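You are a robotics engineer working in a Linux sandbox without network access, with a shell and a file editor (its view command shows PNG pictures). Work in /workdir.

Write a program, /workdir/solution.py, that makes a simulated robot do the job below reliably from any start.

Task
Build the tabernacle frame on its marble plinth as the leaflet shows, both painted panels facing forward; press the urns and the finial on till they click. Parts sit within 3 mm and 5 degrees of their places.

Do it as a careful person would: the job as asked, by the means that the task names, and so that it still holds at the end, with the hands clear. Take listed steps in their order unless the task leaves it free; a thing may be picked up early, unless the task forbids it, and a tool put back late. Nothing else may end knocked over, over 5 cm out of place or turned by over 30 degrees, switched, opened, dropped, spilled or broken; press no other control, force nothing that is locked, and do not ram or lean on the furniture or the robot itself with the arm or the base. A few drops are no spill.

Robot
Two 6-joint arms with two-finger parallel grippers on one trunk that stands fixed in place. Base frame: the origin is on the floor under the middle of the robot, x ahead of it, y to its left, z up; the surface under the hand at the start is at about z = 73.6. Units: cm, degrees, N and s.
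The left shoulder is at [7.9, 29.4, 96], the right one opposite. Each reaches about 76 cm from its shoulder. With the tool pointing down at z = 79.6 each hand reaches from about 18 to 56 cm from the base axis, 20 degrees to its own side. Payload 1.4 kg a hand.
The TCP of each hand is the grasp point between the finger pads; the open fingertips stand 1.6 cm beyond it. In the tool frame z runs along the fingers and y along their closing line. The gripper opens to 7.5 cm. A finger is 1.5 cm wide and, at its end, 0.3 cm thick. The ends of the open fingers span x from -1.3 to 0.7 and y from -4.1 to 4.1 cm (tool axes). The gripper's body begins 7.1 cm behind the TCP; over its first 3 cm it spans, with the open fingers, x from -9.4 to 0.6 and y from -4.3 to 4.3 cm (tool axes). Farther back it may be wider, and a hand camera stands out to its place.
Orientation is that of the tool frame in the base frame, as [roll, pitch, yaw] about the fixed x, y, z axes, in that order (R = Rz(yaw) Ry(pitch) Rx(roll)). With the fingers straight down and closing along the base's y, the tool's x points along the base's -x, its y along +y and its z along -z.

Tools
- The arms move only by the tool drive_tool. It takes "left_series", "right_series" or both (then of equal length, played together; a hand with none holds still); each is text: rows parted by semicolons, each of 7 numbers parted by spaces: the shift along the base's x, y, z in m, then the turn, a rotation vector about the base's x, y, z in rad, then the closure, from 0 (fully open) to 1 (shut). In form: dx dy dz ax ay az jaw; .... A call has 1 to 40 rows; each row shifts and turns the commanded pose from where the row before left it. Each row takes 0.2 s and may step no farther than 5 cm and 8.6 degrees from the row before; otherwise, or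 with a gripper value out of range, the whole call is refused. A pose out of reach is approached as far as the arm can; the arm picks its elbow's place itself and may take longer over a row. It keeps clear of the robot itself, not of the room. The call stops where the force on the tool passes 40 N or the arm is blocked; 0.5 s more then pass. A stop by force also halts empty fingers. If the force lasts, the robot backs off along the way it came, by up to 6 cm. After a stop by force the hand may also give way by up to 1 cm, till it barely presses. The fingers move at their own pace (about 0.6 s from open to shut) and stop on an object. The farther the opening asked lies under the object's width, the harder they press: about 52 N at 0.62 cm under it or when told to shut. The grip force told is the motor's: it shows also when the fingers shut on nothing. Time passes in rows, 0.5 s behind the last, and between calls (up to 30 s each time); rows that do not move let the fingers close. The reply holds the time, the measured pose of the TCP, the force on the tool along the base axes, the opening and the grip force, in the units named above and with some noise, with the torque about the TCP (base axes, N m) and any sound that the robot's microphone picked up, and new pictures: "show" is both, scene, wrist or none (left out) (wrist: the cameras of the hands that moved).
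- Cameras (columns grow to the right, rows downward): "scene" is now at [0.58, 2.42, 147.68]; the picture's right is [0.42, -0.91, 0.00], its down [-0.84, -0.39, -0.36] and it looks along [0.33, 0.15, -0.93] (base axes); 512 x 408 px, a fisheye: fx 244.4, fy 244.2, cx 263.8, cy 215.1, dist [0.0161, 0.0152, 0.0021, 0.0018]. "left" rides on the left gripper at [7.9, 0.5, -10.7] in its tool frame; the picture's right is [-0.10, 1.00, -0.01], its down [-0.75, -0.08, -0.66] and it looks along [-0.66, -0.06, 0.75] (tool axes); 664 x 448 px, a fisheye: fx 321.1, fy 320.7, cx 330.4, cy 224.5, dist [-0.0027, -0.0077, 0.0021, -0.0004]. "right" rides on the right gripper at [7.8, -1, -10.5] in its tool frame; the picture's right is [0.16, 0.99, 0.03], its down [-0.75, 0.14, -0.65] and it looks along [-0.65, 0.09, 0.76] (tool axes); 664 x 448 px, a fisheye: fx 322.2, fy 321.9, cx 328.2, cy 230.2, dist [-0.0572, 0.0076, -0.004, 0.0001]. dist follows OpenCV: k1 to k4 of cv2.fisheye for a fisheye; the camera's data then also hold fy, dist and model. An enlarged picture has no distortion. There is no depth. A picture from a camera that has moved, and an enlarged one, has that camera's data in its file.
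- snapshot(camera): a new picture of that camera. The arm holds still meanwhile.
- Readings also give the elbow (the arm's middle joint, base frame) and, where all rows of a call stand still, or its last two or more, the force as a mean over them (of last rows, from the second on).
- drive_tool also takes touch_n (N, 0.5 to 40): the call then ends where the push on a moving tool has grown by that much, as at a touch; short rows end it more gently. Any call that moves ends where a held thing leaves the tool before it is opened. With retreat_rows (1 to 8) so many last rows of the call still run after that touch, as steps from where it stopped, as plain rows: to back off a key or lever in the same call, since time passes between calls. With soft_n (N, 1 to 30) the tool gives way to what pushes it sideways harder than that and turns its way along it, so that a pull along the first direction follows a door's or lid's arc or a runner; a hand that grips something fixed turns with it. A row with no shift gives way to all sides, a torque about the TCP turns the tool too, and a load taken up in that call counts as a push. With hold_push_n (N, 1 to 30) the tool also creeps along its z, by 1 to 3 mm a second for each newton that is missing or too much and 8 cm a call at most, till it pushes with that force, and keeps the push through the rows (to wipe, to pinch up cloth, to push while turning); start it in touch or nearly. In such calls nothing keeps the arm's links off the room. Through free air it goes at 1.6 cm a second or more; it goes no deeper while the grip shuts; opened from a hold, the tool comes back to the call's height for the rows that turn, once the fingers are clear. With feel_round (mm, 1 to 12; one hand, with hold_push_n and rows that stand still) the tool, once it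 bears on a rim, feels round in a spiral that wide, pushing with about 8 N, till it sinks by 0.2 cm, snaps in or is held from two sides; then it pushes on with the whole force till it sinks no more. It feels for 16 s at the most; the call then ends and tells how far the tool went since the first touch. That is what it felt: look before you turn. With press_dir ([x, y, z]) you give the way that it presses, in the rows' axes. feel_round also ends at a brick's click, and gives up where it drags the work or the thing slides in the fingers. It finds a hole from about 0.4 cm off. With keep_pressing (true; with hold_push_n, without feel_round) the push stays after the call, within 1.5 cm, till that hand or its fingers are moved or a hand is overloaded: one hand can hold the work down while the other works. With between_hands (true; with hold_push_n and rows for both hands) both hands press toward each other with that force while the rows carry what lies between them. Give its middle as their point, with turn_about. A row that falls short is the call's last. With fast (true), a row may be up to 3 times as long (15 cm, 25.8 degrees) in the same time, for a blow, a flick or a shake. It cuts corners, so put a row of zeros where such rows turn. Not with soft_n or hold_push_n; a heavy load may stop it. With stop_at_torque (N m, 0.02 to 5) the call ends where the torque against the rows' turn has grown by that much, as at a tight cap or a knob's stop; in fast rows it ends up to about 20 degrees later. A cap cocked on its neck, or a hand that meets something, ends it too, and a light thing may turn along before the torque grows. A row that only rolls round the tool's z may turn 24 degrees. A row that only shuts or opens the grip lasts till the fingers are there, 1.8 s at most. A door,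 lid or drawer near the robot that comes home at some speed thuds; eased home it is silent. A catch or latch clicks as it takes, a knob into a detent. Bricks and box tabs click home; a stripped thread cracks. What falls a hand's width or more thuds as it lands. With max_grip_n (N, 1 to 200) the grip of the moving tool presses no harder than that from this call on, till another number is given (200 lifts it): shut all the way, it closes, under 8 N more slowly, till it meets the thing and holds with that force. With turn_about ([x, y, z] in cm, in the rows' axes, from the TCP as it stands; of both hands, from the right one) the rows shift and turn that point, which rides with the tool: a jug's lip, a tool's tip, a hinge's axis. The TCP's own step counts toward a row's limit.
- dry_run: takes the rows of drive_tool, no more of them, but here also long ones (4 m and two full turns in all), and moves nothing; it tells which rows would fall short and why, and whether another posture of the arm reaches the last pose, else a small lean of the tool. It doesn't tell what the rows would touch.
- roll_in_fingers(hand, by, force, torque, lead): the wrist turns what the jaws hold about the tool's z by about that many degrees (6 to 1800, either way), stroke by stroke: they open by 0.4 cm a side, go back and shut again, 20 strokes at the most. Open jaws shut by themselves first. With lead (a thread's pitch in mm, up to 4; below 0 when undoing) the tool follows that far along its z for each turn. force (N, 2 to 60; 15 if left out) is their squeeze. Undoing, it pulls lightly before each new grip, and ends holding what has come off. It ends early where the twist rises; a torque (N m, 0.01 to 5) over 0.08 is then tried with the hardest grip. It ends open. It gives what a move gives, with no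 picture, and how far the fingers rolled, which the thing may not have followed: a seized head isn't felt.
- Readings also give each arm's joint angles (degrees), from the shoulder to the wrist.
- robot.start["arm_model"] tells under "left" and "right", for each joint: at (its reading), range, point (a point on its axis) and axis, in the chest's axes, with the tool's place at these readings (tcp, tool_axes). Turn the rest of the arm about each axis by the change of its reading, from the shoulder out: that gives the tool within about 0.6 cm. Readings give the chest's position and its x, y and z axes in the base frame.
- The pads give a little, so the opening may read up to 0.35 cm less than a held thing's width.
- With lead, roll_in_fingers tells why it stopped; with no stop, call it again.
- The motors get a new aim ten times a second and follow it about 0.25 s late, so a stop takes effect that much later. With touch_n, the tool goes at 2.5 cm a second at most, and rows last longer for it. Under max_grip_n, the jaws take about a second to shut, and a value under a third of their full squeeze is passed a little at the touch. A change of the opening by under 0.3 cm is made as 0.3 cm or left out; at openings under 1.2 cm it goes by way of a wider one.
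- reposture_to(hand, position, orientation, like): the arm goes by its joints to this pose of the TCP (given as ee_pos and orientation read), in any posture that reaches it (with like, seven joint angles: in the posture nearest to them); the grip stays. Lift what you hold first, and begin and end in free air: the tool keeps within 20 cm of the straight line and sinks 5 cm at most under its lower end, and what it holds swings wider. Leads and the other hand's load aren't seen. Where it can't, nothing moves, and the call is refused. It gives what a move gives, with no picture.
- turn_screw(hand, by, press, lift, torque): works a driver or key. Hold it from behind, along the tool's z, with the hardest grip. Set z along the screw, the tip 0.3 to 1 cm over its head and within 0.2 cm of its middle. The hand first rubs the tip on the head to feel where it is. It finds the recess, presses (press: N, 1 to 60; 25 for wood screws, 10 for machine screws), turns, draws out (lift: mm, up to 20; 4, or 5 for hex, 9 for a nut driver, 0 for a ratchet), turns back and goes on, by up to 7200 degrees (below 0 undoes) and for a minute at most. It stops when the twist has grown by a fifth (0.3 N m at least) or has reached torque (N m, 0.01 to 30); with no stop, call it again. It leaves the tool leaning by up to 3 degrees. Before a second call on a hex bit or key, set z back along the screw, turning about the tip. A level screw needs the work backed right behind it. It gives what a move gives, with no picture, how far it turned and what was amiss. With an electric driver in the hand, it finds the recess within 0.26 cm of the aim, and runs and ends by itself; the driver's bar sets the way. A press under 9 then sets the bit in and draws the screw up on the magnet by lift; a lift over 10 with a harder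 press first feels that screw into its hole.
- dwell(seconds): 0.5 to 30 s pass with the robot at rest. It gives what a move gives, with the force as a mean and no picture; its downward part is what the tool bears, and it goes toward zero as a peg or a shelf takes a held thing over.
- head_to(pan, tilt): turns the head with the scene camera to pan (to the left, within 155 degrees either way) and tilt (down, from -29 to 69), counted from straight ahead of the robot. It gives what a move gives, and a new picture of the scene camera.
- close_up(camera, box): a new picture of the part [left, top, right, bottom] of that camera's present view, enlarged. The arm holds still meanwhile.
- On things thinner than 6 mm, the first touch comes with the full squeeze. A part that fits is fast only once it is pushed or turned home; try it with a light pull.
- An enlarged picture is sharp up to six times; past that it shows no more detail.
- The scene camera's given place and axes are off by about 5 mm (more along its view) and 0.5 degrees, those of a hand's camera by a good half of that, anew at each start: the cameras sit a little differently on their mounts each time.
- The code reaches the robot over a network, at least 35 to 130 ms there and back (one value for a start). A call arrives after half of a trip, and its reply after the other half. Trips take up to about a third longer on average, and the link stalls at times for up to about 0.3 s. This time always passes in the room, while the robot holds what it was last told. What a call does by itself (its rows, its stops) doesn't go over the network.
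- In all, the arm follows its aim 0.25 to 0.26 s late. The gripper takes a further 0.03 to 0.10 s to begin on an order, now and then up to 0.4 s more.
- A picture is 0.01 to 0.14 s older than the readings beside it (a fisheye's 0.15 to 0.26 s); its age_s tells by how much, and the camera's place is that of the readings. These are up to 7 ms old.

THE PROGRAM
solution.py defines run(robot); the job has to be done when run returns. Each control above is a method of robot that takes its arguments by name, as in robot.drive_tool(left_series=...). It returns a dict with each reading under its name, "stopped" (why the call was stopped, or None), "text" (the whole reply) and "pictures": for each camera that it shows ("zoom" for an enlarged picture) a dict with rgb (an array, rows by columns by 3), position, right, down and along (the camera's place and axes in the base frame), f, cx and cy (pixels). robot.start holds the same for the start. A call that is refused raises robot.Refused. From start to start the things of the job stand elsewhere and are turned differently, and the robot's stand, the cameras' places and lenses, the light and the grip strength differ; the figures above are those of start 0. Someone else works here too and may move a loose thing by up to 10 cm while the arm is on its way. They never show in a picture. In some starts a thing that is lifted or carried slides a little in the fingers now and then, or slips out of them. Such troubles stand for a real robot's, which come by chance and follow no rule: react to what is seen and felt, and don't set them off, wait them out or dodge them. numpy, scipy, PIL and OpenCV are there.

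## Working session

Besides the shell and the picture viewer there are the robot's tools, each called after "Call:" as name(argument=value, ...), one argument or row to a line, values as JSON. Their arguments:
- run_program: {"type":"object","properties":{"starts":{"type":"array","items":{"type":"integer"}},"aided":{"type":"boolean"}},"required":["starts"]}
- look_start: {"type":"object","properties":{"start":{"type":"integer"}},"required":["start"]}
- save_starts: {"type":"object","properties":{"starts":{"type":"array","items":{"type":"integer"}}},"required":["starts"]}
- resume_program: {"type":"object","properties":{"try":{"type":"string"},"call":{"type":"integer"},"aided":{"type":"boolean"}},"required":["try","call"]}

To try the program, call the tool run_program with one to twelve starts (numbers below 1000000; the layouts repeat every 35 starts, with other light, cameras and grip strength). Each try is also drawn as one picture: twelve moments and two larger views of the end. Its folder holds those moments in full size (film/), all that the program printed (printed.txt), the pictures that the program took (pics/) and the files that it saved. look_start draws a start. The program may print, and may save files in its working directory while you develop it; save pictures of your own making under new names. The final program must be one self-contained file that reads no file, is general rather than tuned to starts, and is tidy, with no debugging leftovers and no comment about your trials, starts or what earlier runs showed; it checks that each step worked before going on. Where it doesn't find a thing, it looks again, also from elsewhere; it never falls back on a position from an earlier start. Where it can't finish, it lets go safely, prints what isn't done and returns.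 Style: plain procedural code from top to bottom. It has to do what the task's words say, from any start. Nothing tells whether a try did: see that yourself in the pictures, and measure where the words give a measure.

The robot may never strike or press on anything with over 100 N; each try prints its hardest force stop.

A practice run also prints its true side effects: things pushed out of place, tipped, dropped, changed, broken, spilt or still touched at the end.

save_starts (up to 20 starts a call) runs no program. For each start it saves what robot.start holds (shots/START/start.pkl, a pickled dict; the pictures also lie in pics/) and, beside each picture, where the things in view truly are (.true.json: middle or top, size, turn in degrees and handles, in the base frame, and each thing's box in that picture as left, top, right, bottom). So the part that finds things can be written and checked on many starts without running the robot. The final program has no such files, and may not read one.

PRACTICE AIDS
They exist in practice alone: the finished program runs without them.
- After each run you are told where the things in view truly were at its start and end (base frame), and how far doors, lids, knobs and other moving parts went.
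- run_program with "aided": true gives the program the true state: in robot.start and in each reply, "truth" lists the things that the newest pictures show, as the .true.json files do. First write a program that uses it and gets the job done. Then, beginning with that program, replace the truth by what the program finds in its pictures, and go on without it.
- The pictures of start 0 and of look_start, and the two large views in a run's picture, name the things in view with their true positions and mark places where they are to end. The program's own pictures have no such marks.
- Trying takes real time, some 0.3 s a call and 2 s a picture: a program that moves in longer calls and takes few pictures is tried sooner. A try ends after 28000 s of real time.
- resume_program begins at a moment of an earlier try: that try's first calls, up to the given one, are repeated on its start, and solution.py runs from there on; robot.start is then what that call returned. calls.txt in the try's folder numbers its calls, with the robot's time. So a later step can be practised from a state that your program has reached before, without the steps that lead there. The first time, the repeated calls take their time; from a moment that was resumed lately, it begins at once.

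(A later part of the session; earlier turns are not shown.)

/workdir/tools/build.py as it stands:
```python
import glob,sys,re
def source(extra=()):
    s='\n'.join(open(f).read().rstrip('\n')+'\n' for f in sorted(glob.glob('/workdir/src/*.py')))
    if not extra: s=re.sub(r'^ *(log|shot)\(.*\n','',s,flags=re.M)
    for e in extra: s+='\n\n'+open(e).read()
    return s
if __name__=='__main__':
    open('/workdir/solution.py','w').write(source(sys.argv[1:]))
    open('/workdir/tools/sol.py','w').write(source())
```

Call:
run_program(
  starts=[57,59,64,65,68,69,70,71],
  aided=true,
)

```text
start 57: the program ran to its end; ended at 1486 s after 727 calls; force stops 0; side effects: none; picture: runs/034_start57/film.png
truly, at the start (base frame, cm): marble plinth middle [39.0, 11.3, 77.2], turned -84.0 degrees; blue pedestal middle [29.6, 4.5, 78.0], turned 6.0 degrees; column base middle [37.0, -13.2, 76.8], turned -73.0 degrees; red column middle [48.0, -11.9, 81.3], turned 111.0 degrees; column capital middle [65.3, -12.1, 76.4], turned 126.0 degrees; blue pedestal middle [33.0, -36.1, 78.0], turned 70.0 degrees; column base middle [29.5, -15.0, 76.8], turned 95.0 degrees; red column middle [48.8, -23.4, 81.3], turned -25.0 degrees; column capital middle [45.7, -30.3, 76.4], turned -101.0 degrees; blue apron panel middle [51.0, 13.2, 77.3], turned 98.0 degrees; gilt sill middle [46.6, 45.7, 76.2], turned -37.0 degrees; landscape panel middle [55.3, -20.7, 82.0], turned 57.0 degrees; blue frieze middle [33.5, 37.8, 77.6], turned -85.0 degrees; gilt cornice middle [27.2, 28.7, 76.5], turned 97.0 degrees; gilt pediment middle [47.2, 11.9, 77.8], turned 98.0 degrees; gilt urn middle [29.6, -0.7, 76.7], turned -43.0 degrees
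truly, at the end (base frame, cm): marble plinth middle [39.0, 11.3, 77.2], turned -84.0 degrees; column base middle [39.8, 4.0, 82.9], turned 135.0 degrees; red column middle [38.3, 18.5, 88.9], turned 127.0 degrees; column base middle [38.3, 18.5, 82.9], turned -71.0 degrees; red column middle [39.8, 4.0, 88.9], turned 30.0 degrees; gilt sill middle [39.0, 11.2, 81.1], turned -84.0 degrees; landscape panel middle [39.0, 11.3, 87.3], turned -84.0 degrees; blue frieze middle [39.1, 11.2, 95.7], turned 96.0 degrees; gilt cornice middle [39.1, 11.1, 96.8], turned 96.0 degrees; gilt pediment middle [39.1, 11.1, 99.1], turned 96.0 degrees; gilt urn middle [39.9, 3.1, 98.6], turned -161.0 degrees; gilt urn middle [38.3, 19.3, 98.6], turned -84.0 degrees; red finial middle [39.1, 11.1, 101.9], turned -173.0 degrees

start 59: the program ran to its end; ended at 1450 s after 738 calls; force stops 0; side effects: none; picture: runs/034_start59/film.png
truly, at the start (base frame, cm): marble plinth middle [46.3, 14.6, 76.2], turned 91.0 degrees; blue pedestal middle [26.9, 8.6, 77.1], turned 162.0 degrees; column base middle [29.4, -16.7, 75.9], turned 10.0 degrees; red column middle [48.5, -11.9, 80.3], turned -148.0 degrees; column capital middle [28.7, 13.2, 75.5], turned 73.0 degrees; blue pedestal middle [30.3, -2.3, 77.1], turned -152.0 degrees; column base middle [63.9, -24.9, 75.9], turned -115.0 degrees; red column middle [50.0, -23.0, 80.3], turned -116.0 degrees; column capital middle [35.8, -26.7, 75.5], turned -33.0 degrees; blue apron panel middle [54.2, 12.7, 76.4], turned 96.0 degrees; gilt sill middle [29.4, 35.4, 75.3], turned 95.0 degrees; landscape panel middle [59.6, -18.2, 81.0], turned 7.0 degrees; blue frieze middle [36.3, 28.5, 76.7], turned 100.0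 degrees; gilt cornice middle [42.7, 36.9, 75.6], turned 99.0 degrees; gilt pediment middle [53.3, 42.4, 76.9], turned -69.0 degrees; gilt urn middle [44.0, -36.3, 75.8], turned -56.0 degrees
truly, at the end (base frame, cm): marble plinth middle [46.3, 14.6, 76.2], turned 91.0 degrees; column base middle [46.1, 21.8, 81.8], turned -139.0 degrees; red column middle [46.2, 21.8, 87.7], turned -119.0 degrees; red column middle [46.5, 7.4, 87.7], turned -111.0 degrees; gilt sill middle [46.3, 14.7, 80.0], turned -89.0 degrees; landscape panel middle [46.3, 14.6, 86.1], turned -89.0 degrees; blue frieze middle [46.4, 14.6, 94.4], turned 91.0 degrees; gilt cornice middle [46.3, 14.5, 95.4], turned 91.0 degrees; gilt pediment middle [46.4, 14.5, 97.7], turned -89.0 degrees; gilt urn middle [46.5, 6.6, 97.2], turned -77.0 degrees; gilt urn middle [46.2, 22.5, 97.2], turned -168.0 degrees; red finial middle [46.4, 14.5, 100.4], turned -150.0 degrees

start 64: the program ran to its end; ended at 1391 s after 737 calls; force stops 0; side effects: none; picture: runs/034_start64/film.png
truly, at the start (base frame, cm): marble plinth middle [37.8, 16.0, 75.7], turned -162.0 degrees; blue pedestal middle [25.6, -29.0, 76.6], turned -89.0 degrees; column base middle [33.0, -16.6, 75.4], turned 32.0 degrees; red column middle [47.5, -11.6, 79.7], turned 105.0 degrees; column capital middle [45.5, -30.0, 75.0], turned 133.0 degrees; blue pedestal middle [39.7, -19.5, 76.6], turned -45.0 degrees; column base middle [28.5, 1.6, 75.4], turned -39.0 degrees; red column middle [44.5, -18.3, 79.7], turned -5.0 degrees; column capital middle [47.8, -34.3, 75.0], turned 159.0 degrees; blue apron panel middle [54.2, 13.2, 75.9], turned 89.0 degrees; gilt sill middle [28.5, 43.7, 74.8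], turned -103.0 degrees; landscape panel middle [53.5, -16.8, 80.4], turned -22.0 degrees; blue frieze middle [39.8, 41.5, 76.1], turned 102.0 degrees; gilt cornice middle [47.1, 38.2, 75.1], turned 95.0 degrees; gilt pediment middle [53.6, 41.6, 76.3], turned 81.0 degrees; gilt urn middle [42.5, -9.3, 75.3], turned 17.0 degrees
truly, at the end (base frame, cm): marble plinth middle [37.8, 16.0, 75.7], turned -162.0 degrees; column base middle [31.2, 13.9, 81.2], turned 162.0 degrees; red column middle [31.2, 13.9, 87.0], turned 30.0 degrees; gilt sill middle [37.9, 16.1, 79.5], turned -162.0 degrees; gilt cornice middle [37.9, 16.0, 94.5], turned -163.0 degrees; gilt pediment middle [37.9, 16.0, 96.7], turned 17.0 degrees; gilt urn middle [45.3, 18.4, 96.3], turned 152.0 degrees; gilt urn middle [30.5, 13.7, 96.3], turned -179.0 degrees; red finial middle [37.9, 16.0, 99.4], turned -131.0 degrees

start 65: the program ran to its end; ended at 1359 s after 683 calls; force stops 0; side effects: none; picture: runs/034_start65/film.png
truly, at the start (base frame, cm): marble plinth middle [44.0, 1.4, 76.1], turned 96.0 degrees; blue pedestal middle [43.9, -35.7, 77.0], turned 62.0 degrees; column base middle [64.3, -34.3, 75.8], turned 80.0 degrees; red column middle [52.6, -21.6, 80.3], turned -90.0 degrees; column capital middle [35.1, 12.0, 75.3], turned -57.0 degrees; blue pedestal middle [58.7, -16.0, 77.0], turned -127.0 degrees; column base middle [56.3, -36.1, 75.8], turned 104.0 degrees; red column middle [48.3, -31.5, 80.3], turned 10.0 degrees; column capital middle [35.7, -17.7, 75.3], turned -42.0 degrees; blue apron panel middle [57.9, 3.8, 76.3], turned 82.0 degrees; gilt sill middle [56.5, 30.5, 75.1], turned -80.0 degrees; landscape panel middle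 [58.2, -27.5, 81.0], turned 127.0 degrees; blue frieze middle [45.5, 33.4, 76.6], turned 100.0 degrees; gilt cornice middle [38.8, 30.2, 75.4], turned 94.0 degrees; gilt pediment middle [67.0, 37.1, 76.8], turned 73.0 degrees; gilt urn middle [36.1, -39.5, 75.7], turned -102.0 degrees
truly, at the end (base frame, cm): marble plinth middle [44.0, 1.4, 76.1], turned 96.0 degrees; column base middle [44.9, -6.0, 81.9], turned 127.0 degrees; red column middle [44.9, -6.0, 88.0], turned -60.0 degrees; blue pedestal middle [43.2, 8.7, 79.0], turned 6.0 degrees; column base middle [43.2, 8.7, 81.9], turned 14.0 degrees; red column middle [43.2, 8.7, 88.0], turned 63.0 degrees; column capital middle [43.2, 8.7, 92.1], turned -84.0 degrees; gilt sill middle [44.1, 1.4, 80.1], turned -83.0 degrees; landscape panel middle [44.1, 1.3, 86.3], turned -83.0 degrees; blue frieze middle [44.0, 1.3, 94.9], turned 97.0 degrees; gilt cornice middle [44.0, 1.3, 95.9], turned 96.0 degrees; gilt pediment middle [44.0, 1.3, 98.2], turned -84.0 degrees; gilt urn middle [45.0, -6.8, 97.8], turned -114.0 degrees; gilt urn middle [43.1, 9.5, 97.8], turned -144.0 degrees; red finial middle [44.0, 1.3, 101.0], turned -143.0 degrees

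start 68: the program ran to its end; ended at 1522 s after 815 calls; force stops 0; side effects: none; picture: runs/034_start68/film.png
truly, at the start (base frame, cm): marble plinth middle [52.9, 8.4, 76.5], turned -93.0 degrees; blue pedestal middle [36.4, -23.2, 77.4], turned 53.0 degrees; column base middle [37.6, 0.7, 76.1], turned 8.0 degrees; red column middle [49.6, -15.5, 80.6], turned 127.0 degrees; column capital middle [44.6, -39.7, 75.7], turned -130.0 degrees; blue pedestal middle [30.6, -14.9, 77.4], turned -42.0 degrees; column base middle [32.2, -3.5, 76.1], turned -112.0 degrees; red column middle [51.8, -25.4, 80.6], turned -116.0 degrees; column capital middle [35.5, 20.0, 75.7], turned 167.0 degrees; blue apron panel middle [59.3, 9.8, 76.7], turned 89.0 degrees; gilt sill middle [54.5, 42.8, 75.5], turned 67.0 degrees; landscape panel middle [60.4, -23.0, 81.3], turned -172.0 degrees; blue frieze middle [43.7, 37.5, 76.9], turned 79.0 degrees; gilt cornice middle [35.1, 40.4, 75.8], turned -87.0 degrees; gilt pediment middle [68.3, 40.7, 77.1], turned 107.0 degrees; gilt urn middle [58.4, -5.0, 76.1], turned 127.0 degrees
truly, at the end (base frame, cm): marble plinth middle [52.9, 8.4, 76.5], turned -93.0 degrees; column base middle [52.5, 1.1, 82.2], turned 11.0 degrees; red column middle [53.4, 15.7, 88.2], turned 156.0 degrees; blue pedestal middle [53.4, 15.7, 79.3], turned -3.0 degrees; column base middle [53.4, 15.7, 82.2], turned 78.0 degrees; red column middle [52.5, 1.1, 88.2], turned -112.0 degrees; column capital middle [53.4, 15.7, 92.2], turned -95.0 degrees; gilt sill middle [52.9, 8.4, 80.4], turned -93.0 degrees; landscape panel middle [53.0, 8.4, 86.6], turned -93.0 degrees; blue frieze middle [53.0, 8.4, 95.0], turned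 87.0 degrees; gilt cornice middle [53.0, 8.4, 96.0], turned 87.0 degrees; gilt pediment middle [53.0, 8.3, 98.3], turned 86.0 degrees; gilt urn middle [53.5, 16.5, 97.9], turned 88.0 degrees; gilt urn middle [52.6, 0.3, 97.9], turned -154.0 degrees; red finial middle [53.0, 8.3, 101.1], turned 175.0 degrees

start 69: the program ran to its end; ended at 1260 s after 610 calls; force stops 0; side effects: none; picture: runs/034_start69/film.png
truly, at the start (base frame, cm): marble plinth middle [37.3, 15.5, 75.4], turned 110.0 degrees; blue pedestal middle [43.3, -2.5, 76.3], turned 139.0 degrees; column base middle [35.3, -8.8, 75.1], turned -104.0 degrees; red column middle [42.9, -12.8, 79.5], turned -50.0 degrees; column capital middle [27.3, -14.0, 74.7], turned 120.0 degrees; blue pedestal middle [47.5, -24.9, 76.3], turned 162.0 degrees; column base middle [35.4, -27.9, 75.1], turned -89.0 degrees; red column middle [44.9, -16.5, 79.5], turned 110.0 degrees; column capital middle [58.8, -22.2, 74.7], turned 6.0 degrees; blue apron panel middle [44.9, 16.4, 75.6], turned 103.0 degrees; gilt sill middle [20.6, 40.7, 74.5], turned 103.0 degrees; landscape panel middle [50.7, -14.5, 80.1], turned -21.0 degrees; blue frieze middle [28.7, 43.0, 75.8], turned 91.0 degrees; gilt cornice middle [39.3, 41.8, 74.8], turned -71.0 degrees; gilt pediment middle [49.6, 46.4, 76.0], turned 61.0 degrees; gilt urn middle [25.5, -4.1, 75.0], turned 120.0 degrees
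truly, at the end (base frame, cm): marble plinth middle [37.3, 15.5, 75.4], turned 110.0 degrees; column base middle [34.8, 22.1, 81.0], turned -51.0 degrees; red column middle [34.9, 22.2, 86.8], turned -47.0 degrees; red column middle [39.9, 8.8, 86.8], turned 106.0 degrees; gilt sill middle [37.4, 15.4, 79.2], turned 110.0 degrees; landscape panel middle [37.3, 15.5, 85.2], turned -70.0 degrees; blue frieze middle [37.4, 15.5, 93.5], turned -69.0 degrees; gilt cornice middle [37.4, 15.4, 94.5], turned -69.0 degrees; gilt pediment middle [37.4, 15.4, 96.7], turned -69.0 degrees; gilt urn middle [34.6, 22.8, 96.3], turned -130.0 degrees; gilt urn middle [40.1, 8.1, 96.3], turned -39.0 degrees; red finial middle [37.4, 15.4, 99.4], turned -142.0 degrees

start 70: the program ran to its end; ended at 1265 s after 670 calls; force stops 0; side effects: none; picture: runs/034_start70/film.png
truly, at the start (base frame, cm): marble plinth middle [37.2, 18.9, 76.1], turned 17.0 degrees; blue pedestal middle [36.3, -14.8, 77.0], turned -38.0 degrees; column base middle [51.8, 9.6, 75.8], turned -116.0 degrees; red column middle [45.8, -11.0, 80.3], turned -20.0 degrees; column capital middle [49.5, -16.8, 75.3], turned -115.0 degrees; blue pedestal middle [43.3, 0.5, 77.0], turned 35.0 degrees; column base middle [28.7, -33.0, 75.8], turned 147.0 degrees; red column middle [45.3, -21.9, 80.3], turned -34.0 degrees; column capital middle [61.7, -15.9, 75.3], turned 75.0 degrees; blue apron panel middle [55.4, 13.1, 76.3], turned 85.0 degrees; gilt sill middle [35.6, 45.9, 75.1], turned -86.0 degrees; landscape panel middle [53.0, -19.7, 81.0], turned 85.0 degrees; blue frieze middle [42.6, 41.0, 76.6], turned 83.0 degrees; gilt cornice middle [52.0, 41.5, 75.4], turned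 81.0 degrees; gilt pediment middle [63.0, 46.2, 76.8], turned 127.0 degrees; gilt urn middle [34.7, 5.4, 75.7], turned 156.0 degrees
truly, at the end (base frame, cm): marble plinth middle [37.2, 18.9, 76.1], turned 17.0 degrees; column base middle [30.1, 16.7, 81.9], turned 109.0 degrees; red column middle [30.2, 16.8, 88.1], turned -55.0 degrees; gilt sill middle [37.2, 18.9, 80.1], turned -163.0 degrees; gilt cornice middle [37.3, 18.9, 96.1], turned 17.0 degrees; gilt pediment middle [37.4, 19.0, 98.4], turned -164.0 degrees; gilt urn middle [29.4, 16.6, 98.0], turned -164.0 degrees; gilt urn middle [45.3, 21.3, 98.0], turned 88.0 degrees; red finial middle [37.4, 18.9, 101.3], turned -89.0 degrees

start 71: the program ran to its end; ended at 1449 s after 749 calls; force stops 0; side effects: none; picture: runs/034_start71/film.png
truly, at the start (base frame, cm): marble plinth middle [38.3, 19.8, 76.8], turned -75.0 degrees; blue pedestal middle [23.5, 10.6, 77.6], turned 59.0 degrees; column base middle [62.6, -2.7, 76.4], turned 4.0 degrees; red column middle [45.6, -9.1, 80.9], turned -72.0 degrees; column capital middle [53.7, -22.0, 76.0], turned 179.0 degrees; blue pedestal middle [39.4, -14.3, 77.6], turned 93.0 degrees; column base middle [32.9, -1.6, 76.4], turned -5.0 degrees; red column middle [48.6, -15.4, 80.9], turned -74.0 degrees; column capital middle [38.2, -23.8, 76.0], turned 138.0 degrees; blue apron panel middle [49.9, 20.1, 76.9], turned 99.0 degrees; gilt sill middle [21.7, 50.0, 75.8], turned 86.0 degrees; landscape panel middle [53.0, -12.4, 81.6], turned -20.0 degrees; blue frieze middle [30.5, 46.7, 77.2], turned 105.0 degrees; gilt cornice middle [37.2, 49.5, 76.1], turned 97.0 degrees; gilt pediment middle [50.0, 52.3, 77.4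], turned 69.0 degrees; gilt urn middle [25.6, 3.3, 76.4], turned -54.0 degrees
truly, at the end (base frame, cm): marble plinth middle [38.3, 19.8, 76.8], turned -75.0 degrees; column base middle [40.2, 12.7, 82.5], turned -27.0 degrees; red column middle [36.5, 26.8, 88.5], turned -36.0 degrees; column base middle [36.5, 26.8, 82.5], turned 54.0 degrees; red column middle [40.3, 12.7, 88.5], turned -90.0 degrees; gilt sill middle [38.4, 19.8, 80.7], turned -75.0 degrees; landscape panel middle [38.4, 19.7, 86.9], turned -75.0 degrees; blue frieze middle [38.4, 19.7, 95.3], turned 105.0 degrees; gilt cornice middle [38.3, 19.7, 96.3], turned -75.0 degrees; gilt pediment middle [38.4, 19.8, 98.6], turned -75.0 degrees; gilt urn middle [36.3, 27.5, 98.2], turned 106.0 degrees; gilt urn middle [40.5, 11.9, 98.2], turned 180.0 degrees; red finial middle [38.4, 19.8, 101.4], turned 135.0 degrees
```

```bash
cd /workdir; python tools/sum.py 034; python tools/build.py && cp solution.py good_034.py; wc solution.py
```

```text
034_start57: {12 miss urn} {49 miss urn} {51 miss } apron/l pedes/l pedes/r sill/l base/l base/r colum/l colum/r +lands/r lands/l +capit/r capit/l capit/r* friez/l corni/l pedim/l +finia/r finia/l <603 snap> P18 +urn/r urn/l <666 snap> P9 urn/l <712 snap> P12 {727 miss }
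   [727 The frame is built.] 
  END 727 1454s open []
034_start59: {12 miss } apron/l pedes/l pedes/l {114 miss capital}
   [114 Setback: a part is not where it was] {124 miss } pedes/r~ sill/l base/l base/r colum/l colum/r +lands/r lands/l**~ capit/l capit/r friez/l corni/l pedim/l +finia/l finia/r~** <604 snap> P12 +urn/r urn/l <679 snap> P9 urn/r <723 snap> P12 {738 miss }
   [738 The frame is built.] 
  END 738 1457s open []
034_start64: {12 miss } apron/l pedes/l pedes/rp sill/l base/l
   [171 Setback: the grip on the base no longer suits its seat] {195 miss } base/l base/l
   [238 Setback: the grip on the base no longer suits its seat] {261 miss } base/l colum/l colum/r +lands/r lands/l +capit/r capit/l capit/r friez/l corni/l <520 None ['left hand out of reach, approached as far as the ar> pedim/l finia/r** <619 snap> P15 urn/l <661 snap> P18 +urn/r urn/l <722 snap> P12 {737 miss }
   [737 The frame is built.] 
  END 737 1406s open []
034_start65: {12 miss } apron/l pedes/r~*~ pedes/r sill/l~~~ base/r <200 None ['right hand out of reach, approached as far as the a>~ base/rp(236 m0.69 s0.1) colum/r colum/r lands/r~ capit/l capit/r {391 miss } capit/l friez/l corni/l~ pedim/l finia/r** <574 snap> P15 urn/r~ <622 snap> P18 urn/r <668 snap> P12 {683 miss }
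   [683 The frame is built.] 
  END 683 1443s open []
034_start68: {12 miss } +apron/l apron/l pedes/l~ pedes/rp sill/l base/l
   [216 Setback: the grip on the base no longer suits its seat] {240 miss } base/l base/r colum/l colum/r lands/r capit/l capit/r +friez/l friez/r <490 None ["right hand out of reach, approached as far as the a>
   [493 Setback: the grip on the frieze no longer suits its seat] {517 miss } friez/lp +corni/l corni/lp pedim/lp +finia/r finia/l <684 snap> P21 +urn/r urn/l <756 snap> P18 urn/r~~ <800 snap> P12 {815 miss }
   [815 The frame is built.] 
  END 815 1525s open []
034_start69: {12 miss } apron/l(61 m0.99 s0.3) pedes/l pedes/r(123 m0.95 s0.3) sill/l base/l {170 miss } base/r {173 miss } base/r base/r~ colum/l colum/r lands/l(313 m0.97 s0.5)(316 m0.94 s0.3) capit/l capit/r friez/l corni/l pedim/l finia/l <507 snap> P18 urn/r <550 snap> P21 urn/r~ <595 snap> P12 {610 miss }
   [610 The frame is built.] 
  END 610 1337s open []
034_start70: {12 miss } apron/l pedes/l pedes/r sill/l base/l base/r colum/l colum/r +lands/r lands/l capit/l capit/r friez/l corni/l(451 m0.97 s0.3) pedim/l finia/r*** <552 snap> P15 urn/l** <616 snap> P9 urn/r <655 snap> P9 {670 miss }
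   [670 The frame is built.] 
  END 670 1366s open []
034_start71: {12 miss } apron/l pedes/l(93 m0.95 s0.9) pedes/r~*~*~*~ sill/l base/l base/rp~ colum/l colum/r* lands/l* capit/l* capit/r friez/l corni/l
   [501 Setback: the left arm was stopped in row 10 (left hand): the held thing left the tool; the commanded pose i] {516 miss } corni/l pedim/l +finia/r finia/l <642 snap> P9 urn/l <689 snap> P9 urn/r~ <734 snap> P15 {749 miss }
   [749 The frame is built.] 
  END 749 1496s open []
  2296  14312 114013 solution.py
```

View /workdir/runs/034_start70/film.png

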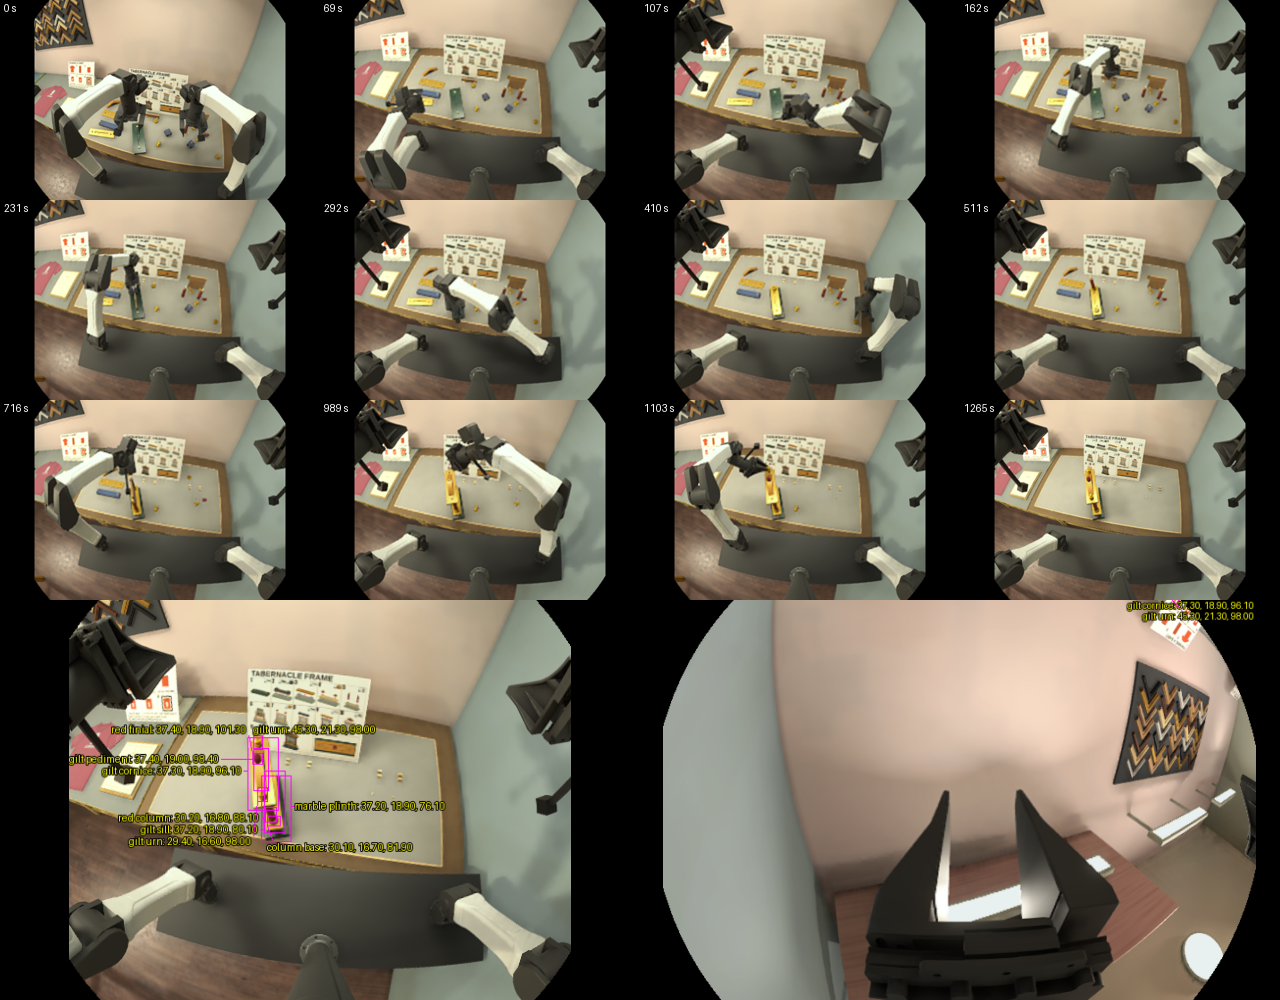

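```bash
cd /workdir && ls && wc -l src/*.py
```

```text
exp
good_034.py
pics
runs
shots
solution.py
src
src_bak025
start0
tools
v
    16 src/00_head.py
    61 src/10_geom.py
   113 src/20_shapes.py
   124 src/25_kit.py
   210 src/30_camera.py
    98 src/40_fit.py
   223 src/50_find.py
   146 src/60_arm.py
    68 src/62_body.py
   245 src/65_move.py
   166 src/70_look.py
   250 src/80_plan.py
   168 src/82_stock.py
   300 src/85_skill.py
   105 src/90_run.py
  2293 total
```

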